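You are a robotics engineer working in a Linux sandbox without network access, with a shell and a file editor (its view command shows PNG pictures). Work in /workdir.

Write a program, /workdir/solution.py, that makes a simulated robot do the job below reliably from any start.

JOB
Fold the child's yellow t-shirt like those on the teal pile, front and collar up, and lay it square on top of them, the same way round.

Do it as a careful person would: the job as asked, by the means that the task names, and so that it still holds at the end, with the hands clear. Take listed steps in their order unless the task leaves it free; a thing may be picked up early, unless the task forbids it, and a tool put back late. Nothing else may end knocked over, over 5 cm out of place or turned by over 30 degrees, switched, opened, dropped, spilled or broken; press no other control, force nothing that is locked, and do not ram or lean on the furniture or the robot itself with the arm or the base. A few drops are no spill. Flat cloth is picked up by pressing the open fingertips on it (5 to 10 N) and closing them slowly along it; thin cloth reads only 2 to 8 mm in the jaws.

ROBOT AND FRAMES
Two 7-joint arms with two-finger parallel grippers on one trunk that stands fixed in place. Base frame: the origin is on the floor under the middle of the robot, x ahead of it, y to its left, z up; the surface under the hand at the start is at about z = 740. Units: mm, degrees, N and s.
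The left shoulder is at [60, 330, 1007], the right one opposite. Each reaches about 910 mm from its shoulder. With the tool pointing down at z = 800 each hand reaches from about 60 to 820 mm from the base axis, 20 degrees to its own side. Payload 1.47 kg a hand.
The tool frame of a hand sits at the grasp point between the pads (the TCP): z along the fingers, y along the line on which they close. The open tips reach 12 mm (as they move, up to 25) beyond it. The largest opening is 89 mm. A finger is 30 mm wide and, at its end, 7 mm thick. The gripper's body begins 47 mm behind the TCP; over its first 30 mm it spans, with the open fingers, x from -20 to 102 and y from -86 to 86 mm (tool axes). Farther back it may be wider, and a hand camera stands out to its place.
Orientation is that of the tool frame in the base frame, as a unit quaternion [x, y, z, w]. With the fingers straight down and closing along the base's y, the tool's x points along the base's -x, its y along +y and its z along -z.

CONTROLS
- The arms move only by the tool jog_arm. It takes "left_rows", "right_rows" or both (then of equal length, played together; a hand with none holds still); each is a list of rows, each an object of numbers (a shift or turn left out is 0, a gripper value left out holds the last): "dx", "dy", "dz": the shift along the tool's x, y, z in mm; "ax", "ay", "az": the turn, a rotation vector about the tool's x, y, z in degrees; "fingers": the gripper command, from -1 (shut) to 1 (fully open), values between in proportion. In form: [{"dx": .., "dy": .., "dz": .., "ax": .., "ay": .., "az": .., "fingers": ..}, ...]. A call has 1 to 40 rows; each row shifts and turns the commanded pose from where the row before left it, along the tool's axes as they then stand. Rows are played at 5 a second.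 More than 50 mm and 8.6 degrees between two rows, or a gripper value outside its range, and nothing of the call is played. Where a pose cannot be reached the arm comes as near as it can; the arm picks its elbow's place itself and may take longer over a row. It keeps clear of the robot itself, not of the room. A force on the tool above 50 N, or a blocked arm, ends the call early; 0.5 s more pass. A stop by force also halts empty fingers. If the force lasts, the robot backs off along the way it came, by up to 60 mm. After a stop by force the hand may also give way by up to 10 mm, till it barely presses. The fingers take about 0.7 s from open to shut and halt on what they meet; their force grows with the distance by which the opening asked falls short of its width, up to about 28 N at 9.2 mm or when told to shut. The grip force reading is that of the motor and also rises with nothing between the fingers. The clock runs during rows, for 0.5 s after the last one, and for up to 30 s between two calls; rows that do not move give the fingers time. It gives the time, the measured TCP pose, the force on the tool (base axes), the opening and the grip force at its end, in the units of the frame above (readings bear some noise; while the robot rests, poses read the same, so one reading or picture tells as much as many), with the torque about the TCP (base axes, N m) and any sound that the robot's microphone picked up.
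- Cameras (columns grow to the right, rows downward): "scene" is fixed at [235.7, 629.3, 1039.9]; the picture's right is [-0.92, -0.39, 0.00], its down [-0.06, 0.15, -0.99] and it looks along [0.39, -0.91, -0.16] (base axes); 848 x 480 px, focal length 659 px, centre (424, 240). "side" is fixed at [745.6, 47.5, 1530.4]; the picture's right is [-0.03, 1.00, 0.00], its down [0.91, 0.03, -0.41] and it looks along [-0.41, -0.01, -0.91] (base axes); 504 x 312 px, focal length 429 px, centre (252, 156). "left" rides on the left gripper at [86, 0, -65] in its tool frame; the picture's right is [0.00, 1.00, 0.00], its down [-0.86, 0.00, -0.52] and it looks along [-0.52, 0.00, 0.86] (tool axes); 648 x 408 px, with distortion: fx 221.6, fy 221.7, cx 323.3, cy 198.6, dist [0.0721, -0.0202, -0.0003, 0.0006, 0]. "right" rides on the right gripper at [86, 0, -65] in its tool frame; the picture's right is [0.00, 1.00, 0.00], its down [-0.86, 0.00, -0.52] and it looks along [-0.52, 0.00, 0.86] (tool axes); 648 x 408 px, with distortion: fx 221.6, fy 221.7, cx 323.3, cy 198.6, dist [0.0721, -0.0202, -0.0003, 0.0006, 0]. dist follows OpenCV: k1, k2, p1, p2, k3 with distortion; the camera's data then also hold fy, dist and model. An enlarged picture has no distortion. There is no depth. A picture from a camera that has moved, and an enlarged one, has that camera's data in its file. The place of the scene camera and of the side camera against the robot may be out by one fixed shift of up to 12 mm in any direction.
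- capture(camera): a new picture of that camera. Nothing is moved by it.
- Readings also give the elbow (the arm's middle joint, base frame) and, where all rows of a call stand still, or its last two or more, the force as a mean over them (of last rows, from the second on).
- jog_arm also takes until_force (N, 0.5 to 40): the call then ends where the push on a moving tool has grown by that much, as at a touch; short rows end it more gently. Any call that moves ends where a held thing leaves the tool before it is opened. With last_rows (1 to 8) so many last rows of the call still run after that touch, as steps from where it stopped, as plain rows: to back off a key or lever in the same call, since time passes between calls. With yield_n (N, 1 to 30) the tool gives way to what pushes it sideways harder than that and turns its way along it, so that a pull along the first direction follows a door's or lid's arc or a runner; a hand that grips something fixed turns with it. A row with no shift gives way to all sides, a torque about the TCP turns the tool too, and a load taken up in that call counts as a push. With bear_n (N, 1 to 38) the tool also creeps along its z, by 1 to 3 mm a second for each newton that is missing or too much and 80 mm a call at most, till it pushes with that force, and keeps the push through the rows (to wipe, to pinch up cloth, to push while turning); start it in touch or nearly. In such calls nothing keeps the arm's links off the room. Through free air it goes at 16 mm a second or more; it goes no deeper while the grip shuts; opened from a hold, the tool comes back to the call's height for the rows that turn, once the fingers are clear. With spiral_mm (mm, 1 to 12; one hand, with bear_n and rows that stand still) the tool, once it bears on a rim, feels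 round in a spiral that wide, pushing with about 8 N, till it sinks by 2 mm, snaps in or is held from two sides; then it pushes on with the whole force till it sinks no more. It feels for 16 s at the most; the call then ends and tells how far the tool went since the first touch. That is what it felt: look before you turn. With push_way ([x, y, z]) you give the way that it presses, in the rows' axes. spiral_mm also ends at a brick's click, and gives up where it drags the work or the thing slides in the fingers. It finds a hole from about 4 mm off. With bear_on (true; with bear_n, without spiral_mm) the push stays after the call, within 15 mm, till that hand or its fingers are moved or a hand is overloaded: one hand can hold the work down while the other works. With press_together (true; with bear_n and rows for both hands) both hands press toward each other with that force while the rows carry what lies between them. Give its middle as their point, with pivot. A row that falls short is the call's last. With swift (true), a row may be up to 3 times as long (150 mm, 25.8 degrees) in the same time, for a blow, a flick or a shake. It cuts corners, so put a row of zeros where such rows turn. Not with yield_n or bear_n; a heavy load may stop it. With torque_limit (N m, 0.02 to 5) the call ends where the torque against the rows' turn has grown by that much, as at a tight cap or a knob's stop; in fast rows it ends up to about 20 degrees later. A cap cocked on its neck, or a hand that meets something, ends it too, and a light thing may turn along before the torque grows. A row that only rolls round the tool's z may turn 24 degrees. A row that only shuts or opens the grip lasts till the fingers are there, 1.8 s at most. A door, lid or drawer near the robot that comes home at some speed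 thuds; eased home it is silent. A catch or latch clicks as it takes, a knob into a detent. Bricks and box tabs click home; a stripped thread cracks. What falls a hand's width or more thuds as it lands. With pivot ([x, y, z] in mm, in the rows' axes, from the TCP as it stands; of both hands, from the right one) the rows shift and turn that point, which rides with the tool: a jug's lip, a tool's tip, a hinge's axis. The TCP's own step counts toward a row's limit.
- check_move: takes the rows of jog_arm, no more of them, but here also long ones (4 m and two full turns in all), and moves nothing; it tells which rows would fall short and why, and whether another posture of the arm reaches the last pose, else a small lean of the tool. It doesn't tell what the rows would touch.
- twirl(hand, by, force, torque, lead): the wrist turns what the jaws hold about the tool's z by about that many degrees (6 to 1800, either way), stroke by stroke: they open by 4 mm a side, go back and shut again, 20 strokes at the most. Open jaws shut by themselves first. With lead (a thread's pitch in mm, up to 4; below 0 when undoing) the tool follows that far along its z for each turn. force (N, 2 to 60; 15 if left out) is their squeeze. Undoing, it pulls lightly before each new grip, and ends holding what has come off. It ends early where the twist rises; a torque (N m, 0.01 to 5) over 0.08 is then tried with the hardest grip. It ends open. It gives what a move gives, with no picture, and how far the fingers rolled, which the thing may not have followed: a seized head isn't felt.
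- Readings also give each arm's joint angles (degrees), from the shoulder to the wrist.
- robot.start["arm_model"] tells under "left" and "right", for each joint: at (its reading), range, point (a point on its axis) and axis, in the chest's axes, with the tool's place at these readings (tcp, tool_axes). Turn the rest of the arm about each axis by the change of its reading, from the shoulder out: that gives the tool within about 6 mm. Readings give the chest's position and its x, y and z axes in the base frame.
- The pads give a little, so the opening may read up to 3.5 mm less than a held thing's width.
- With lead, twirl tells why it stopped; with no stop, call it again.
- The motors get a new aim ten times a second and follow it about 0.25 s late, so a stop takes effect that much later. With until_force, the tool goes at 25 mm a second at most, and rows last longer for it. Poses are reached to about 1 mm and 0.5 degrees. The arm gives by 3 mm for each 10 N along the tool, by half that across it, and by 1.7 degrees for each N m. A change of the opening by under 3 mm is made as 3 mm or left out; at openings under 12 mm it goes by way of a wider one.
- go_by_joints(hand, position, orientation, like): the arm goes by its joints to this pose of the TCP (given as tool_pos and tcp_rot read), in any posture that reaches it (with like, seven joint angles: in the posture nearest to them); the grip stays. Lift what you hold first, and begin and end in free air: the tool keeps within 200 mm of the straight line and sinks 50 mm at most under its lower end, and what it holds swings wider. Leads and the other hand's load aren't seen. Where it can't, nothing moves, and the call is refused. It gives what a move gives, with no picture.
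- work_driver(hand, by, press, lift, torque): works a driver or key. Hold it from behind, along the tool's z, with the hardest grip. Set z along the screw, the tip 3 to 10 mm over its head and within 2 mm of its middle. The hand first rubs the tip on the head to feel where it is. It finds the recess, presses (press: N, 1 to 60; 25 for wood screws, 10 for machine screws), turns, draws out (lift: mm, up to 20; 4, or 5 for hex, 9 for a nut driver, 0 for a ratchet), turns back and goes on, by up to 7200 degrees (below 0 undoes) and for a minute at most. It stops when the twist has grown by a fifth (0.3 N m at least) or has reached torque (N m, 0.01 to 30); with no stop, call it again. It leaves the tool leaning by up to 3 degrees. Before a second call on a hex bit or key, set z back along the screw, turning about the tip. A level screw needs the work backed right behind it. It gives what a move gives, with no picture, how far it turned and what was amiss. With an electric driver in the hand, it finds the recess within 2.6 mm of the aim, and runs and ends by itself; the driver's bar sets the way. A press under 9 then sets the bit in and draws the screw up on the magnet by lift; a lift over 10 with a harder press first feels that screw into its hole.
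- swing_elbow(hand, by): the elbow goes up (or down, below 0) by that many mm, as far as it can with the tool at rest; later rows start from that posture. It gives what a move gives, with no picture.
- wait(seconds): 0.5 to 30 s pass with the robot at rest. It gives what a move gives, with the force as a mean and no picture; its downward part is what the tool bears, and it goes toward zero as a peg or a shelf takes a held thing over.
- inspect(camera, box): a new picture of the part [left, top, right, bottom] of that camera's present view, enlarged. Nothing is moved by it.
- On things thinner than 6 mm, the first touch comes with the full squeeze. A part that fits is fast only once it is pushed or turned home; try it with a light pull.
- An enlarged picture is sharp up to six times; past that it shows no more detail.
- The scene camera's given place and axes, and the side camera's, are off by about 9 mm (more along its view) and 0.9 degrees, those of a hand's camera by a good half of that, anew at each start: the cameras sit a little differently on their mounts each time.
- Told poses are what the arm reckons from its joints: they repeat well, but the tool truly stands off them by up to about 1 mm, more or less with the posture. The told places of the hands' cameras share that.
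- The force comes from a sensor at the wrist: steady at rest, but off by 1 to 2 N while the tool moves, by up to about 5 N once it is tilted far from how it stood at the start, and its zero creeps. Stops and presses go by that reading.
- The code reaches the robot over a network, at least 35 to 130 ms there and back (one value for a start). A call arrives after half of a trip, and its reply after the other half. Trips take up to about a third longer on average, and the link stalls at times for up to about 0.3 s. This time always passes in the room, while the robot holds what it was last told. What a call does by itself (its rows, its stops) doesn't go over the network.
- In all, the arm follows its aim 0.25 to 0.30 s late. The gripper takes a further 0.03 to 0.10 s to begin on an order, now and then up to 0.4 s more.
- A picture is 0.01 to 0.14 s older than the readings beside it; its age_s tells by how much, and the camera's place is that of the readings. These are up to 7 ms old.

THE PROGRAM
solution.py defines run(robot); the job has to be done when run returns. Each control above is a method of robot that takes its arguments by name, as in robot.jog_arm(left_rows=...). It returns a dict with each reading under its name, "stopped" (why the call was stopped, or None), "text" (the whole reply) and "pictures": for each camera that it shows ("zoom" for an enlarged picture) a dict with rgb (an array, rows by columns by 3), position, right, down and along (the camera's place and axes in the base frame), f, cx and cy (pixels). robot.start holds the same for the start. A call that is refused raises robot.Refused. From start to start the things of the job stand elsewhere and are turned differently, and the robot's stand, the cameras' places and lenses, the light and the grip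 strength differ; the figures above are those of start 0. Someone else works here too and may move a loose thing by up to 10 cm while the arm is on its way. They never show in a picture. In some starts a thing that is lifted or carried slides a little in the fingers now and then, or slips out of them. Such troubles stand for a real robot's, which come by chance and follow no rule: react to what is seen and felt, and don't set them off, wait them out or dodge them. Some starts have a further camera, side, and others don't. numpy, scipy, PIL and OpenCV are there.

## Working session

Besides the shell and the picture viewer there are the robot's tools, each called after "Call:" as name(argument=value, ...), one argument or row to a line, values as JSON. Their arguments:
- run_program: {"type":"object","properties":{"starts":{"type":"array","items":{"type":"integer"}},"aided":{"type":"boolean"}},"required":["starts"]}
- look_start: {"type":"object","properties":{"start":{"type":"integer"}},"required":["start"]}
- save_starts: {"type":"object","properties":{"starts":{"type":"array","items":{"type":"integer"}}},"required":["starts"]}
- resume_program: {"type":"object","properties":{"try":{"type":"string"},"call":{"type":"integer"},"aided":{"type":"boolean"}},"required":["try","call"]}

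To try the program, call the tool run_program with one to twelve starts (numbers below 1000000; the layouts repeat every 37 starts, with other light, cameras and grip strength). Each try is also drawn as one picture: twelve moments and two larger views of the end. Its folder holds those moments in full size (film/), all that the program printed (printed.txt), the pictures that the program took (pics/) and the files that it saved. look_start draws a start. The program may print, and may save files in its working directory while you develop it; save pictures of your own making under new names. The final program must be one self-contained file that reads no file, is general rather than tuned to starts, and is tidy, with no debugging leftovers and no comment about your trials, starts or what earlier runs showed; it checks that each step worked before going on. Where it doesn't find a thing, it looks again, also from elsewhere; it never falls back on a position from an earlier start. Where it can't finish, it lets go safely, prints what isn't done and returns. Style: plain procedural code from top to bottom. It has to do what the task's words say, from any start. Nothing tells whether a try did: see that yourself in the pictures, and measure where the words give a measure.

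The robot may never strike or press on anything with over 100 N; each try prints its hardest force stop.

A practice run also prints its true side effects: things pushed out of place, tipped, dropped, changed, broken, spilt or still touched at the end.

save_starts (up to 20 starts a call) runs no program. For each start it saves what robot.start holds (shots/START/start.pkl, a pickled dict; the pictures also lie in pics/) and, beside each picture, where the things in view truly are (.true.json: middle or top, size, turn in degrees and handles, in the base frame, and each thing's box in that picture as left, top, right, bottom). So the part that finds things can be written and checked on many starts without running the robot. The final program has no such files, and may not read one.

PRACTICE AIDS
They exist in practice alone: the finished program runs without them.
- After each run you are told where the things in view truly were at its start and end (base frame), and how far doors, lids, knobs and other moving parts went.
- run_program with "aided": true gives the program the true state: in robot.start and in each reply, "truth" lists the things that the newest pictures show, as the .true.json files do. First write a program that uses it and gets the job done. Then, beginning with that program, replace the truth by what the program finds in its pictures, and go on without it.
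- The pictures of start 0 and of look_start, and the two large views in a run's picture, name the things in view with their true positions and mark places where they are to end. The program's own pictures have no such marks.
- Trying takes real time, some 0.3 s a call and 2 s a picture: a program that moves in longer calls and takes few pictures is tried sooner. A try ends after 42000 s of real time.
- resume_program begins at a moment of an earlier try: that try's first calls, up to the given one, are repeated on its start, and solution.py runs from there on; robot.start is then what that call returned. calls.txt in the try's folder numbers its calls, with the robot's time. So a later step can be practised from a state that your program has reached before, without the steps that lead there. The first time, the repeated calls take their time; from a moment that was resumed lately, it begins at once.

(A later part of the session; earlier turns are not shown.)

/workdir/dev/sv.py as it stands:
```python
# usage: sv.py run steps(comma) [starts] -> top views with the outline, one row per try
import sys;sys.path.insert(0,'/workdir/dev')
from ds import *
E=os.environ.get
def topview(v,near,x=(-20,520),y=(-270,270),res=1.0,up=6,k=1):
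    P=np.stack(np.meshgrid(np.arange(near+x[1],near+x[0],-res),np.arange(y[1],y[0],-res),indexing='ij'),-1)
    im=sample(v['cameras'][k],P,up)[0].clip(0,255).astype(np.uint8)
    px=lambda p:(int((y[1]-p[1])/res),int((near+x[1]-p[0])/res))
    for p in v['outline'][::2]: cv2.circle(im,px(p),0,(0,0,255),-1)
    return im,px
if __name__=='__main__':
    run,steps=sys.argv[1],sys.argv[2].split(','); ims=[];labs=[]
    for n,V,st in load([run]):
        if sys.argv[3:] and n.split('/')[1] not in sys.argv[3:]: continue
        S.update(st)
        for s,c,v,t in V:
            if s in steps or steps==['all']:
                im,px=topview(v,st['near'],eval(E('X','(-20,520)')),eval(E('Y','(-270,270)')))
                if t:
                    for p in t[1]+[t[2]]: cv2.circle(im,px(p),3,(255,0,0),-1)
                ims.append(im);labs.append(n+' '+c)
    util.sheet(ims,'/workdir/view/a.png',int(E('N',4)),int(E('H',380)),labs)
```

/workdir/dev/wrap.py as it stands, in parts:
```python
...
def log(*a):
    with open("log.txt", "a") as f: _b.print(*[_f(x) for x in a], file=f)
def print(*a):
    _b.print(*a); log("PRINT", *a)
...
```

Call:
run_program(
  starts=[40,41,42,43,44,45,46,47,48,49,50,51],
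)

```text
start 40: the program crashed; ended at 273 s after 134 calls; force stops 0; side effects: linen board was pushed out of place; picture: runs/015_start40/film.png
truly, at the start (base frame, mm): yellow t-shirt middle [474.0, 4.0, 772.0], its own corners (two of the hem, then the upper outer ends) [[395.0, 0.0, 741.0], [467.0, 9.0, 741.0], [523.0, -94.0, 741.0], [419.0, 81.0, 741.0]], the middle of its top edge [558.0, -18.0, 745.0], 20% lying open; folded teal t-shirt middle [409.0, -439.0, 779.0], turned -88.0 degrees; folded teal t-shirt middle [420.0, -434.0, 758.0], turned -91.0 degrees; linen board middle [415.0, -434.0, 744.0], turned -89.0 degrees
truly, at the end (base frame, mm): yellow t-shirt middle [605.0, -13.0, 755.0], its own corners (two of the hem, then the upper outer ends) [[679.0, 6.0, 748.0], [664.0, -42.0, 751.0], [629.0, 14.0, 766.0], [605.0, -18.0, 745.0]], the middle of its top edge [716.0, -5.0, 742.0], 26% lying open; folded teal t-shirt middle [341.0, -21.0, 779.0], turned -89.0 degrees; folded teal t-shirt middle [351.0, -17.0, 758.0], turned -91.0 degrees; linen board middle [346.0, -16.0, 744.0], turned -90.0 degrees
Traceback (most recent call last):
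  File "solution.py", line 1190, in run
    try: _run(robot)
         ~~~~^^^^^^^
  File "solution.py", line 1100, in run
    stacked = fold_and_stack(slack)
  File "solution.py", line 1083, in fold_and_stack
    see_through(lay_on_pile, 6, slack)
    ~~~~~~~~~~~^^^^^^^^^^^^^^^^^^^^^^^
  File "solution.py", line 779, in see_through
    if step(*arguments):
       ~~~~^^^^^^^^^^^^
  File "solution.py", line 1054, in lay_on_pile
    draw_onto_pile(packet)
    ~~~~~~~~~~~~~~^^^^^^^^
  File "solution.py", line 1156, in _w
    r = f(*a, **k)
  File "solution.py", line 1017, in draw_onto_pile
    pinch(grips, gap=32, inset=3, height=30 if beside else PILE_TOP + 50, outlined=beside)
    ~~~~~^^^^^^^^^^^^^^^^^^^^^^^^^^^^^^^^^^^^^^^^^^^^^^^^^^^^^^^^^^^^^^^^^^^^^^^^^^^^^^^^^
  File "solution.py", line 1156, in _w
    r = f(*a, **k)
  File "solution.py", line 699, in pinch
    for outward, wanted in [(-grip["inward"], gap / 2 + inset + deeper)] * outlined + grip.get("beside", []):
                           ~~~~~~~~~~~~~~~~~~~~~~~~~~~~~~~~~~~~~~~~~~~~~~^~~~~~~~~~
TypeError: can't multiply sequence by non-int of type 'numpy.bool'

start 41: the program ran to its end; ended at 903 s after 353 calls; force stops 0; side effects: child tee is still touched; picture: runs/015_start41/film.png
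truly, at the start (base frame, mm): yellow t-shirt middle [518.0, -164.0, 772.0], its own corners (two of the hem, then the upper outer ends) [[597.0, -159.0, 741.0], [525.0, -168.0, 741.0], [469.0, -66.0, 741.0], [573.0, -241.0, 741.0]], the middle of its top edge [434.0, -142.0, 745.0], 20% lying open; folded teal t-shirt middle [466.0, -585.0, 779.0], turned -89.0 degrees; folded teal t-shirt middle [476.0, -580.0, 758.0], turned -91.0 degrees; linen board middle [471.0, -580.0, 744.0], turned -90.0 degrees
truly, at the end (base frame, mm): yellow t-shirt middle [218.0, -36.0, 838.0], its own corners (two of the hem, then the upper outer ends) [[232.0, 124.0, 1048.0], [229.0, -179.0, 1057.0], [237.0, -199.0, 716.0], [216.0, 149.0, 695.0]], the middle of its top edge [200.0, -45.0, 644.0], 17% lying open
The shirt has to be spread again: its collar is not in the middle.
Setback in flatten: the edge is not where it was seen.
OVER

start 42: the program crashed; ended at 303 s after 152 calls; force stops 0; side effects: linen board was pushed out of place; picture: runs/015_start42/film.png
truly, at the start (base frame, mm): yellow t-shirt middle [518.0, -114.0, 772.0], its own corners (two of the hem, then the upper outer ends) [[597.0, -109.0, 741.0], [525.0, -118.0, 741.0], [469.0, -16.0, 741.0], [573.0, -191.0, 741.0]], the middle of its top edge [434.0, -92.0, 745.0], 20% lying open; folded teal t-shirt middle [466.0, -535.0, 779.0], turned -89.0 degrees; folded teal t-shirt middle [476.0, -530.0, 758.0], turned -91.0 degrees
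truly, at the end (base frame, mm): yellow t-shirt middle [624.0, -5.0, 755.0], its own corners (two of the hem, then the upper outer ends) [[681.0, 48.0, 753.0], [672.0, -49.0, 753.0], [676.0, 13.0, 769.0], [648.0, 8.0, 745.0]], the middle of its top edge [743.0, -4.0, 742.0], 29% lying open; folded teal t-shirt middle [344.0, -17.0, 779.0], turned -89.0 degrees; folded teal t-shirt middle [354.0, -13.0, 758.0], turned -92.0 degrees; linen board middle [349.0, -12.0, 744.0], turned -90.0 degrees
Traceback (most recent call last):
  File "solution.py", line 1190, in run
    try: _run(robot)
         ~~~~^^^^^^^
  File "solution.py", line 1100, in run
    stacked = fold_and_stack(slack)
  File "solution.py", line 1083, in fold_and_stack
    see_through(lay_on_pile, 6, slack)
    ~~~~~~~~~~~^^^^^^^^^^^^^^^^^^^^^^^
  File "solution.py", line 779, in see_through
    if step(*arguments):
       ~~~~^^^^^^^^^^^^
  File "solution.py", line 1054, in lay_on_pile
    draw_onto_pile(packet)
    ~~~~~~~~~~~~~~^^^^^^^^
  File "solution.py", line 1156, in _w
    r = f(*a, **k)
  File "solution.py", line 1017, in draw_onto_pile
    pinch(grips, gap=32, inset=3, height=30 if beside else PILE_TOP + 50, outlined=beside)
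    ~~~~~^^^^^^^^^^^^^^^^^^^^^^^^^^^^^^^^^^^^^^^^^^^^^^^^^^^^^^^^^^^^^^^^^^^^^^^^^^^^^^^^^
  File "solution.py", line 1156, in _w
    r = f(*a, **k)
  File "solution.py", line 699, in pinch
    for outward, wanted in [(-grip["inward"], gap / 2 + inset + deeper)] * outlined + grip.get("beside", []):
                           ~~~~~~~~~~~~~~~~~~~~~~~~~~~~~~~~~~~~~~~~~~~~~~^~~~~~~~~~
TypeError: can't multiply sequence by non-int of type 'numpy.bool'

start 43: the program crashed; ended at 777 s after 339 calls; force stops 0; side effects: linen board was pushed out of place; picture: runs/015_start43/film.png
truly, at the start (base frame, mm): yellow t-shirt middle [468.0, -114.0, 772.0], its own corners (two of the hem, then the upper outer ends) [[547.0, -109.0, 741.0], [475.0, -118.0, 741.0], [419.0, -16.0, 741.0], [523.0, -191.0, 741.0]], the middle of its top edge [384.0, -92.0, 745.0], 20% lying open; folded teal t-shirt middle [416.0, -535.0, 779.0], turned -89.0 degrees; folded teal t-shirt middle [426.0, -530.0, 758.0], turned -91.0 degrees; linen board middle [421.0, -530.0, 744.0], turned -90.0 degrees
truly, at the end (base frame, mm): yellow t-shirt middle [631.0, -13.0, 755.0], its own corners (two of the hem, then the upper outer ends) [[686.0, 2.0, 749.0], [686.0, -62.0, 752.0], [673.0, 26.0, 754.0], [618.0, 0.0, 747.0]], the middle of its top edge [741.0, -5.0, 743.0], 27% lying open; folded teal t-shirt middle [361.0, -33.0, 779.0], turned -89.0 degrees; folded teal t-shirt middle [371.0, -30.0, 758.0], turned -92.0 degrees; linen board middle [366.0, -29.0, 744.0], turned -90.0 degrees
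The shirt has to be spread again: its collar is not in the middle.
Traceback (most recent call last):
  File "solution.py", line 1190, in run
    try: _run(robot)
         ~~~~^^^^^^^
  File "solution.py", line 1100, in run
    stacked = fold_and_stack(slack)
  File "solution.py", line 1083, in fold_and_stack
    see_through(lay_on_pile, 6, slack)
    ~~~~~~~~~~~^^^^^^^^^^^^^^^^^^^^^^^
  File "solution.py", line 779, in see_through
    if step(*arguments):
       ~~~~^^^^^^^^^^^^
  File "solution.py", line 1054, in lay_on_pile
    draw_onto_pile(packet)
    ~~~~~~~~~~~~~~^^^^^^^^
  File "solution.py", line 1156, in _w
    r = f(*a, **k)
  File "solution.py", line 1017, in draw_onto_pile
    pinch(grips, gap=32, inset=3, height=30 if beside else PILE_TOP + 50, outlined=beside)
    ~~~~~^^^^^^^^^^^^^^^^^^^^^^^^^^^^^^^^^^^^^^^^^^^^^^^^^^^^^^^^^^^^^^^^^^^^^^^^^^^^^^^^^
  File "solution.py", line 1156, in _w
    r = f(*a, **k)
  File "solution.py", line 699, in pinch
    for outward, wanted in [(-grip["inward"], gap / 2 + inset + deeper)] * outlined + grip.get("beside", []):
                           ~~~~~~~~~~~~~~~~~~~~~~~~~~~~~~~~~~~~~~~~~~~~~~^~~~~~~~~~
TypeError: can't multiply sequence by non-int of type 'numpy.bool'

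start 44: the program crashed; ended at 260 s after 135 calls; force stops 0; side effects: linen board was pushed out of place; picture: runs/015_start44/film.png
truly, at the start (base frame, mm): yellow t-shirt middle [474.0, 4.0, 772.0], its own corners (two of the hem, then the upper outer ends) [[395.0, 0.0, 741.0], [467.0, 9.0, 741.0], [523.0, -94.0, 741.0], [419.0, 81.0, 741.0]], the middle of its top edge [558.0, -18.0, 745.0], 20% lying open; folded teal t-shirt middle [416.0, -435.0, 779.0], turned -89.0 degrees; folded teal t-shirt middle [426.0, -430.0, 758.0], turned -91.0 degrees; linen board middle [421.0, -430.0, 744.0], turned -90.0 degrees
truly, at the end (base frame, mm): yellow t-shirt middle [602.0, -2.0, 754.0], its own corners (two of the hem, then the upper outer ends) [[669.0, 70.0, 752.0], [675.0, -43.0, 748.0], [636.0, 26.0, 754.0], [604.0, 13.0, 744.0]], the middle of its top edge [721.0, 7.0, 742.0], 28% lying open; folded teal t-shirt middle [332.0, -16.0, 779.0], turned -89.0 degrees; folded teal t-shirt middle [342.0, -12.0, 758.0], turned -92.0 degrees; linen board middle [337.0, -11.0, 744.0], turned -90.0 degrees
Traceback (most recent call last):
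  File "solution.py", line 1190, in run
    try: _run(robot)
         ~~~~^^^^^^^
  File "solution.py", line 1100, in run
    stacked = fold_and_stack(slack)
  File "solution.py", line 1083, in fold_and_stack
    see_through(lay_on_pile, 6, slack)
    ~~~~~~~~~~~^^^^^^^^^^^^^^^^^^^^^^^
  File "solution.py", line 779, in see_through
    if step(*arguments):
       ~~~~^^^^^^^^^^^^
  File "solution.py", line 1054, in lay_on_pile
    draw_onto_pile(packet)
    ~~~~~~~~~~~~~~^^^^^^^^
  File "solution.py", line 1156, in _w
    r = f(*a, **k)
  File "solution.py", line 1017, in draw_onto_pile
    pinch(grips, gap=32, inset=3, height=30 if beside else PILE_TOP + 50, outlined=beside)
    ~~~~~^^^^^^^^^^^^^^^^^^^^^^^^^^^^^^^^^^^^^^^^^^^^^^^^^^^^^^^^^^^^^^^^^^^^^^^^^^^^^^^^^
  File "solution.py", line 1156, in _w
    r = f(*a, **k)
  File "solution.py", line 699, in pinch
    for outward, wanted in [(-grip["inward"], gap / 2 + inset + deeper)] * outlined + grip.get("beside", []):
                           ~~~~~~~~~~~~~~~~~~~~~~~~~~~~~~~~~~~~~~~~~~~~~~^~~~~~~~~~
TypeError: can't multiply sequence by non-int of type 'numpy.bool'

start 45: the program crashed; ended at 293 s after 147 calls; force stops 0; side effects: linen board was pushed out of place; picture: runs/015_start45/film.png
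truly, at the start (base frame, mm): yellow t-shirt middle [518.0, -14.0, 772.0], its own corners (two of the hem, then the upper outer ends) [[597.0, -9.0, 741.0], [525.0, -18.0, 741.0], [469.0, 84.0, 741.0], [573.0, -91.0, 741.0]], the middle of its top edge [434.0, 8.0, 745.0], 20% lying open; folded teal t-shirt middle [466.0, -435.0, 779.0], turned -89.0 degrees; folded teal t-shirt middle [476.0, -430.0, 758.0], turned -91.0 degrees; linen board middle [471.0, -430.0, 744.0], turned -90.0 degrees
truly, at the end (base frame, mm): yellow t-shirt middle [611.0, -5.0, 753.0], its own corners (two of the hem, then the upper outer ends) [[681.0, 15.0, 750.0], [683.0, -37.0, 749.0], [646.0, 11.0, 772.0], [612.0, 16.0, 747.0]], the middle of its top edge [730.0, -7.0, 742.0], 28% lying open; folded teal t-shirt middle [340.0, -9.0, 779.0], turned -89.0 degrees; folded teal t-shirt middle [350.0, -5.0, 758.0], turned -92.0 degrees; linen board middle [345.0, -4.0, 744.0], turned -90.0 degrees
Traceback (most recent call last):
  File "solution.py", line 1190, in run
    try: _run(robot)
         ~~~~^^^^^^^
  File "solution.py", line 1100, in run
    stacked = fold_and_stack(slack)
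  File "solution.py", line 1083, in fold_and_stack
    see_through(lay_on_pile, 6, slack)
    ~~~~~~~~~~~^^^^^^^^^^^^^^^^^^^^^^^
  File "solution.py", line 779, in see_through
    if step(*arguments):
       ~~~~^^^^^^^^^^^^
  File "solution.py", line 1054, in lay_on_pile
    draw_onto_pile(packet)
    ~~~~~~~~~~~~~~^^^^^^^^
  File "solution.py", line 1156, in _w
    r = f(*a, **k)
  File "solution.py", line 1017, in draw_onto_pile
    pinch(grips, gap=32, inset=3, height=30 if beside else PILE_TOP + 50, outlined=beside)
    ~~~~~^^^^^^^^^^^^^^^^^^^^^^^^^^^^^^^^^^^^^^^^^^^^^^^^^^^^^^^^^^^^^^^^^^^^^^^^^^^^^^^^^
  File "solution.py", line 1156, in _w
    r = f(*a, **k)
  File "solution.py", line 699, in pinch
    for outward, wanted in [(-grip["inward"], gap / 2 + inset + deeper)] * outlined + grip.get("beside", []):
                           ~~~~~~~~~~~~~~~~~~~~~~~~~~~~~~~~~~~~~~~~~~~~~~^~~~~~~~~~
TypeError: can't multiply sequence by non-int of type 'numpy.bool'

start 46: the program crashed; ended at 271 s after 136 calls; force stops 0; side effects: linen board was pushed out of place; picture: runs/015_start46/film.png
truly, at the start (base frame, mm): yellow t-shirt middle [574.0, -96.0, 772.0], its own corners (two of the hem, then the upper outer ends) [[495.0, -100.0, 741.0], [567.0, -91.0, 741.0], [623.0, -194.0, 741.0], [519.0, -19.0, 741.0]], the middle of its top edge [658.0, -118.0, 745.0], 20% lying open; folded teal t-shirt middle [516.0, -534.0, 779.0], turned -89.0 degrees; folded teal t-shirt middle [526.0, -530.0, 758.0], turned -91.0 degrees; linen board middle [521.0, -530.0, 744.0], turned -90.0 degrees
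truly, at the end (base frame, mm): yellow t-shirt middle [651.0, 14.0, 755.0], its own corners (two of the hem, then the upper outer ends) [[731.0, 51.0, 751.0], [726.0, -12.0, 749.0], [680.0, 50.0, 756.0], [674.0, 15.0, 745.0]], the middle of its top edge [757.0, 19.0, 742.0], 26% lying open; folded teal t-shirt middle [387.0, 9.0, 779.0], turned -89.0 degrees; folded teal t-shirt middle [397.0, 13.0, 758.0], turned -92.0 degrees; linen board middle [392.0, 14.0, 744.0], turned -90.0 degrees
Traceback (most recent call last):
  File "solution.py", line 1190, in run
    try: _run(robot)
         ~~~~^^^^^^^
  File "solution.py", line 1100, in run
    stacked = fold_and_stack(slack)
  File "solution.py", line 1083, in fold_and_stack
    see_through(lay_on_pile, 6, slack)
    ~~~~~~~~~~~^^^^^^^^^^^^^^^^^^^^^^^
  File "solution.py", line 779, in see_through
    if step(*arguments):
       ~~~~^^^^^^^^^^^^
  File "solution.py", line 1054, in lay_on_pile
    draw_onto_pile(packet)
    ~~~~~~~~~~~~~~^^^^^^^^
  File "solution.py", line 1156, in _w
    r = f(*a, **k)
  File "solution.py", line 1017, in draw_onto_pile
    pinch(grips, gap=32, inset=3, height=30 if beside else PILE_TOP + 50, outlined=beside)
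    ~~~~~^^^^^^^^^^^^^^^^^^^^^^^^^^^^^^^^^^^^^^^^^^^^^^^^^^^^^^^^^^^^^^^^^^^^^^^^^^^^^^^^^
  File "solution.py", line 1156, in _w
    r = f(*a, **k)
  File "solution.py", line 699, in pinch
    for outward, wanted in [(-grip["inward"], gap / 2 + inset + deeper)] * outlined + grip.get("beside", []):
                           ~~~~~~~~~~~~~~~~~~~~~~~~~~~~~~~~~~~~~~~~~~~~~~^~~~~~~~~~
TypeError: can't multiply sequence by non-int of type 'numpy.bool'

start 47: the program crashed; ended at 308 s after 147 calls; force stops 0; side effects: linen board was pushed out of place; picture: runs/015_start47/film.png
truly, at the start (base frame, mm): yellow t-shirt middle [518.0, -64.0, 772.0], its own corners (two of the hem, then the upper outer ends) [[597.0, -59.0, 741.0], [525.0, -68.0, 741.0], [469.0, 34.0, 741.0], [573.0, -141.0, 741.0]], the middle of its top edge [434.0, -42.0, 745.0], 20% lying open; folded teal t-shirt middle [466.0, -485.0, 779.0], turned -89.0 degrees; folded teal t-shirt middle [476.0, -480.0, 758.0], turned -91.0 degrees; linen board middle [471.0, -480.0, 744.0], turned -90.0 degrees
truly, at the end (base frame, mm): yellow t-shirt middle [623.0, -6.0, 754.0], its own corners (two of the hem, then the upper outer ends) [[681.0, 8.0, 747.0], [690.0, -31.0, 754.0], [655.0, 26.0, 766.0], [636.0, 25.0, 749.0]], the middle of its top edge [744.0, -3.0, 742.0], 27% lying open; folded teal t-shirt middle [355.0, -17.0, 779.0], turned -89.0 degrees; folded teal t-shirt middle [365.0, -13.0, 758.0], turned -91.0 degrees; linen board middle [360.0, -12.0, 744.0], turned -90.0 degrees
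Traceback (most recent call last):
  File "solution.py", line 1190, in run
    try: _run(robot)
         ~~~~^^^^^^^
  File "solution.py", line 1100, in run
    stacked = fold_and_stack(slack)
  File "solution.py", line 1083, in fold_and_stack
    see_through(lay_on_pile, 6, slack)
    ~~~~~~~~~~~^^^^^^^^^^^^^^^^^^^^^^^
  File "solution.py", line 779, in see_through
    if step(*arguments):
       ~~~~^^^^^^^^^^^^
  File "solution.py", line 1054, in lay_on_pile
    draw_onto_pile(packet)
    ~~~~~~~~~~~~~~^^^^^^^^
  File "solution.py", line 1156, in _w
    r = f(*a, **k)
  File "solution.py", line 1017, in draw_onto_pile
    pinch(grips, gap=32, inset=3, height=30 if beside else PILE_TOP + 50, outlined=beside)
    ~~~~~^^^^^^^^^^^^^^^^^^^^^^^^^^^^^^^^^^^^^^^^^^^^^^^^^^^^^^^^^^^^^^^^^^^^^^^^^^^^^^^^^
  File "solution.py", line 1156, in _w
    r = f(*a, **k)
  File "solution.py", line 699, in pinch
    for outward, wanted in [(-grip["inward"], gap / 2 + inset + deeper)] * outlined + grip.get("beside", []):
                           ~~~~~~~~~~~~~~~~~~~~~~~~~~~~~~~~~~~~~~~~~~~~~~^~~~~~~~~~
TypeError: can't multiply sequence by non-int of type 'numpy.bool'

start 48: the program crashed; ended at 306 s after 148 calls; force stops 0; side effects: linen board was pushed out of place; picture: runs/015_start48/film.png
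truly, at the start (base frame, mm): yellow t-shirt middle [518.0, -164.0, 772.0], its own corners (two of the hem, then the upper outer ends) [[597.0, -159.0, 741.0], [525.0, -168.0, 741.0], [469.0, -66.0, 741.0], [573.0, -241.0, 741.0]], the middle of its top edge [434.0, -142.0, 745.0], 20% lying open
truly, at the end (base frame, mm): yellow t-shirt middle [617.0, -16.0, 754.0], its own corners (two of the hem, then the upper outer ends) [[688.0, -2.0, 753.0], [689.0, -54.0, 749.0], [650.0, 11.0, 767.0], [597.0, 46.0, 749.0]], the middle of its top edge [736.0, -19.0, 742.0], 27% lying open; folded teal t-shirt middle [350.0, -27.0, 779.0], turned -89.0 degrees; folded teal t-shirt middle [360.0, -23.0, 758.0], turned -92.0 degrees; linen board middle [355.0, -22.0, 744.0], turned -90.0 degrees
Traceback (most recent call last):
  File "solution.py", line 1190, in run
    try: _run(robot)
         ~~~~^^^^^^^
  File "solution.py", line 1100, in run
    stacked = fold_and_stack(slack)
  File "solution.py", line 1083, in fold_and_stack
    see_through(lay_on_pile, 6, slack)
    ~~~~~~~~~~~^^^^^^^^^^^^^^^^^^^^^^^
  File "solution.py", line 779, in see_through
    if step(*arguments):
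       ~~~~^^^^^^^^^^^^
  File "solution.py", line 1054, in lay_on_pile
    draw_onto_pile(packet)
    ~~~~~~~~~~~~~~^^^^^^^^
  File "solution.py", line 1156, in _w
    r = f(*a, **k)
  File "solution.py", line 1017, in draw_onto_pile
    pinch(grips, gap=32, inset=3, height=30 if beside else PILE_TOP + 50, outlined=beside)
    ~~~~~^^^^^^^^^^^^^^^^^^^^^^^^^^^^^^^^^^^^^^^^^^^^^^^^^^^^^^^^^^^^^^^^^^^^^^^^^^^^^^^^^
  File "solution.py", line 1156, in _w
    r = f(*a, **k)
  File "solution.py", line 699, in pinch
    for outward, wanted in [(-grip["inward"], gap / 2 + inset + deeper)] * outlined + grip.get("beside", []):
                           ~~~~~~~~~~~~~~~~~~~~~~~~~~~~~~~~~~~~~~~~~~~~~~^~~~~~~~~~
TypeError: can't multiply sequence by non-int of type 'numpy.bool'

start 49: the program ran to its end; ended at 905 s after 345 calls; force stops 0; side effects: child tee is still touched; picture: runs/015_start49/film.png
truly, at the start (base frame, mm): yellow t-shirt middle [524.0, -96.0, 772.0], its own corners (two of the hem, then the upper outer ends) [[445.0, -100.0, 741.0], [517.0, -91.0, 741.0], [573.0, -194.0, 741.0], [469.0, -19.0, 741.0]], the middle of its top edge [608.0, -118.0, 745.0], 20% lying open; folded teal t-shirt middle [466.0, -535.0, 779.0], turned -89.0 degrees; folded teal t-shirt middle [476.0, -530.0, 758.0], turned -91.0 degrees; linen board middle [471.0, -530.0, 744.0], turned -90.0 degrees
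truly, at the end (base frame, mm): yellow t-shirt middle [408.0, 2.0, 746.0], its own corners (two of the hem, then the upper outer ends) [[619.0, 168.0, 742.0], [620.0, -156.0, 745.0], [294.0, -232.0, 752.0], [285.0, 233.0, 750.0]], the middle of its top edge [356.0, -3.0, 742.0], 81% lying open; folded teal t-shirt middle [476.0, -530.0, 758.0], turned -91.0 degrees; linen board middle [471.0, -530.0, 744.0], turned -90.0 degrees; folded teal t-shirt middle [466.0, -535.0, 779.0], turned -89.0 degrees
The shirt has to be spread again: flatten did not succeed.
OVER

start 50: the program crashed; ended at 264 s after 135 calls; force stops 0; side effects: linen board was pushed out of place; picture: runs/015_start50/film.png
truly, at the start (base frame, mm): yellow t-shirt middle [474.0, -96.0, 772.0], its own corners (two of the hem, then the upper outer ends) [[395.0, -100.0, 741.0], [467.0, -91.0, 741.0], [523.0, -194.0, 741.0], [419.0, -19.0, 741.0]], the middle of its top edge [558.0, -118.0, 745.0], 20% lying open; folded teal t-shirt middle [416.0, -535.0, 779.0], turned -89.0 degrees; folded teal t-shirt middle [426.0, -530.0, 758.0], turned -91.0 degrees; linen board middle [421.0, -530.0, 744.0], turned -90.0 degrees
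truly, at the end (base frame, mm): yellow t-shirt middle [600.0, -2.0, 753.0], its own corners (two of the hem, then the upper outer ends) [[673.0, 38.0, 749.0], [674.0, -59.0, 749.0], [626.0, 26.0, 752.0], [624.0, -30.0, 745.0]], the middle of its top edge [715.0, 12.0, 742.0], 28% lying open; folded teal t-shirt middle [328.0, -4.0, 779.0], turned -89.0 degrees; folded teal t-shirt middle [338.0, 0.0, 758.0], turned -91.0 degrees; linen board middle [333.0, 1.0, 744.0], turned -90.0 degrees
Traceback (most recent call last):
  File "solution.py", line 1190, in run
    try: _run(robot)
         ~~~~^^^^^^^
  File "solution.py", line 1100, in run
    stacked = fold_and_stack(slack)
  File "solution.py", line 1083, in fold_and_stack
    see_through(lay_on_pile, 6, slack)
    ~~~~~~~~~~~^^^^^^^^^^^^^^^^^^^^^^^
  File "solution.py", line 779, in see_through
    if step(*arguments):
       ~~~~^^^^^^^^^^^^
  File "solution.py", line 1054, in lay_on_pile
    draw_onto_pile(packet)
    ~~~~~~~~~~~~~~^^^^^^^^
  File "solution.py", line 1156, in _w
    r = f(*a, **k)
  File "solution.py", line 1017, in draw_onto_pile
    pinch(grips, gap=32, inset=3, height=30 if beside else PILE_TOP + 50, outlined=beside)
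    ~~~~~^^^^^^^^^^^^^^^^^^^^^^^^^^^^^^^^^^^^^^^^^^^^^^^^^^^^^^^^^^^^^^^^^^^^^^^^^^^^^^^^^
  File "solution.py", line 1156, in _w
    r = f(*a, **k)
  File "solution.py", line 699, in pinch
    for outward, wanted in [(-grip["inward"], gap / 2 + inset + deeper)] * outlined + grip.get("beside", []):
                           ~~~~~~~~~~~~~~~~~~~~~~~~~~~~~~~~~~~~~~~~~~~~~~^~~~~~~~~~
TypeError: can't multiply sequence by non-int of type 'numpy.bool'

start 51: the program crashed; ended at 280 s after 136 calls; force stops 0; side effects: linen board was pushed out of place; picture: runs/015_start51/film.png
truly, at the start (base frame, mm): yellow t-shirt middle [474.0, 4.0, 772.0], its own corners (two of the hem, then the upper outer ends) [[395.0, 0.0, 741.0], [467.0, 9.0, 741.0], [523.0, -94.0, 741.0], [419.0, 81.0, 741.0]], the middle of its top edge [558.0, -18.0, 745.0], 20% lying open; folded teal t-shirt middle [416.0, -435.0, 779.0], turned -89.0 degrees; folded teal t-shirt middle [426.0, -430.0, 758.0], turned -91.0 degrees; linen board middle [421.0, -430.0, 744.0], turned -90.0 degrees
truly, at the end (base frame, mm): yellow t-shirt middle [610.0, -9.0, 754.0], its own corners (two of the hem, then the upper outer ends) [[671.0, 21.0, 749.0], [673.0, -50.0, 749.0], [631.0, 13.0, 751.0], [620.0, -12.0, 745.0]], the middle of its top edge [733.0, -11.0, 742.0], 28% lying open; folded teal t-shirt middle [341.0, -19.0, 779.0], turned -89.0 degrees; folded teal t-shirt middle [351.0, -15.0, 758.0], turned -92.0 degrees; linen board middle [346.0, -14.0, 744.0], turned -90.0 degrees
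Traceback (most recent call last):
  File "solution.py", line 1190, in run
    try: _run(robot)
         ~~~~^^^^^^^
  File "solution.py", line 1100, in run
    stacked = fold_and_stack(slack)
  File "solution.py", line 1083, in fold_and_stack
    see_through(lay_on_pile, 6, slack)
    ~~~~~~~~~~~^^^^^^^^^^^^^^^^^^^^^^^
  File "solution.py", line 779, in see_through
    if step(*arguments):
       ~~~~^^^^^^^^^^^^
  File "solution.py", line 1054, in lay_on_pile
    draw_onto_pile(packet)
    ~~~~~~~~~~~~~~^^^^^^^^
  File "solution.py", line 1156, in _w
    r = f(*a, **k)
  File "solution.py", line 1017, in draw_onto_pile
    pinch(grips, gap=32, inset=3, height=30 if beside else PILE_TOP + 50, outlined=beside)
    ~~~~~^^^^^^^^^^^^^^^^^^^^^^^^^^^^^^^^^^^^^^^^^^^^^^^^^^^^^^^^^^^^^^^^^^^^^^^^^^^^^^^^^
  File "solution.py", line 1156, in _w
    r = f(*a, **k)
  File "solution.py", line 699, in pinch
    for outward, wanted in [(-grip["inward"], gap / 2 + inset + deeper)] * outlined + grip.get("beside", []):
                           ~~~~~~~~~~~~~~~~~~~~~~~~~~~~~~~~~~~~~~~~~~~~~~^~~~~~~~~~
TypeError: can't multiply sequence by non-int of type 'numpy.bool'
```

```bash
cd /workdir && cat > dev/tline.py <<'E'
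import sys,re,glob
run=sys.argv[1]
ds=[f'/workdir/runs/{run}_start{s}' for s in sys.argv[2:]] or sorted(glob.glob(f'/workdir/runs/{run}_start*'),key=lambda d:int(d.split('start')[1]))
for d in ds:
    out=[]
    for l in open(d+'/log.txt'):
        l=l.strip()
        if l.startswith('STEP pinch'):
            if 'fold_side' in l or l.count("left")+l.count("right")==2 and False: out.append('side')
        elif l.startswith('STEP'): out.append({'spread':'SPR','unfold_collar':'LIFT','change_hands':'CH','draw_onto_pile':'DRAW'}.get(l[5:],l[5:]))
        elif l.startswith('= find_hem'):
            m=re.search(r'axis: \[(\S+).*length: ([\d.]+)',l); out.append('hem(%.0f%s)'%(float(m.group(2)),'' if float(m.group(1))<-.85 else ' turned') if m else '-')
        elif l.startswith('= rumple'): out.append('r'+l.split()[-1][:4])
        elif l.startswith('= shows_front True'): out.append('FRONT')
        elif l.startswith('= strip') or l.startswith('= packet_in {'):
            m=re.search(r'length: ([\d.]+), width: ([\d.]+), sticks out: (\S+),',l); s='%s%.0fx%.0f'%('p' if 'packet' in l else 's',float(m.group(1)),float(m.group(2)))+('L' if 'loaded: True' in l else '')
            out.append(s)
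        elif l.startswith(('PRINT','INJECT','CRASH','REFUSED')): out.append('<'+l.replace('PRINT ','').replace('The shirt has to be spread again','AGAIN').replace('Setback in ','')[:70]+'>')
        elif "jog_arm ['pinch'" in l and ' w0.0 ' in l: out.append('miss')
        elif "jog_arm ['pinch', 'fold_side']" in l and re.search(r' w\d\.\d ',l): out.append('side'+''.join(re.findall(r' ([LR]) \[',l)))
        elif 'held thing' in l: out.append('SLIP')
        elif 'over 50' in l or 'above 50' in l: out.append('FORCE')
    t=re.findall(r' t=([\d.]+)',open(d+'/log.txt').read())[-1]
    print(d.split('start')[1]+':',' '.join(out),'t='+t)
E
python dev/tline.py 015; sed -i "s/if l.startswith('STEP pinch'):/if l.startswith('STEP pinch'):/" dev/tline.py
rm -f view/*.png; X='(-60,560)' Y='(-310,310)' N=7 H=225 python dev/sv.py 015 all 41 49
```

```text
40: - SPR hem(296) LIFT hem(428) r0.37 sideLR sideLR s432x175 s222x173 p218x179 p218x179 DRAW <CRASH Traceback (most recent call last):> t=273.0
41: - SPR CH hem(301) LIFT hem(434) r0.00 sideLR sideLR s434x177 s239x191 p229x189 <AGAIN: its collar is not in the middle.> - SPR hem(344 turned) SPR hem(379 turned) SPR <flatten: the edge is not where it was seen.> set_down hem(380 turned) SPR hem(392 turned) SPR - SPR - SPR - SPR CH - SPR CH - SPR CH - SPR hem(326) LIFT hem(436) FRONT SPR CH hem(330) LIFT <OVER> t=902.5
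42: - SPR CH hem(294) LIFT hem(424) r0.31 sideLR sideLR s422x175 miss s233x187 p237x181 p237x181 DRAW <CRASH Traceback (most recent call last):> t=302.8
43: - SPR CH hem(307) LIFT hem(430) r0.15 sideLR sideLR s429x175 s228x181 p225x176 <AGAIN: its collar is not in the middle.> - SPR - SPR - SPR CH - SPR - SPR hem(326) LIFT hem(427) FRONT SPR CH hem(317) LIFT hem(408) r0.45 sideLR sideLR s410x175 s243x179 p229x178 p230x177 DRAW <CRASH Traceback (most recent call last):> t=777.3
44: - SPR hem(290) LIFT hem(424) r0.41 sideLR sideLR s428x177 s231x179 p233x179 p235x177 DRAW <CRASH Traceback (most recent call last):> t=259.8
45: - SPR CH hem(289) LIFT hem(430) r0.21 sideLR sideLR s432x183 s230x189 p232x183 p230x183 DRAW <CRASH Traceback (most recent call last):> t=293.3
46: - SPR hem(299) LIFT hem(430) r0.15 sideLR sideLR s433x181 s218x183 p214x181 p214x181 DRAW <CRASH Traceback (most recent call last):> t=270.6
47: - SPR CH hem(300) LIFT hem(427) r0.18 sideLR sideLR s434x177 s232x177 p229x175 p230x175 DRAW <CRASH Traceback (most recent call last):> t=308.1
48: - SPR CH hem(313) LIFT hem(428) r0.50 sideLR sideLR s434x183 s231x179 p231x178 p230x177 DRAW <CRASH Traceback (most recent call last):> t=306.3
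49: - SPR hem(296) LIFT hem(415) r1.2 SPR hem(335) LIFT hem(359) LIFT hem(365) SPR hem(341) LIFT hem(355) LIFT hem(360) SPR hem(346) LIFT hem(365) LIFT hem(375) SPR hem(342) LIFT hem(360) LIFT <AGAIN: flatten did not succeed.> hem(365) LIFT hem(368) LIFT hem(365) SPR hem(342) LIFT hem(356) LIFT hem(356) SPR hem(337) LIFT hem(356) LIFT hem(358) SPR hem(339) LIFT hem(357) LIFT hem(365) SPR <OVER> t=905.0
50: - SPR hem(300) LIFT hem(430) r0.37 sideLR sideLR s432x187 s237x200 p229x197 p228x197 DRAW <CRASH Traceback (most recent call last):> t=263.9
51: - SPR hem(299) LIFT hem(432) r0.36 sideLR sideLR s433x177 s239x191 p227x191 p227x191 DRAW <CRASH Traceback (most recent call last):> t=280.0
```

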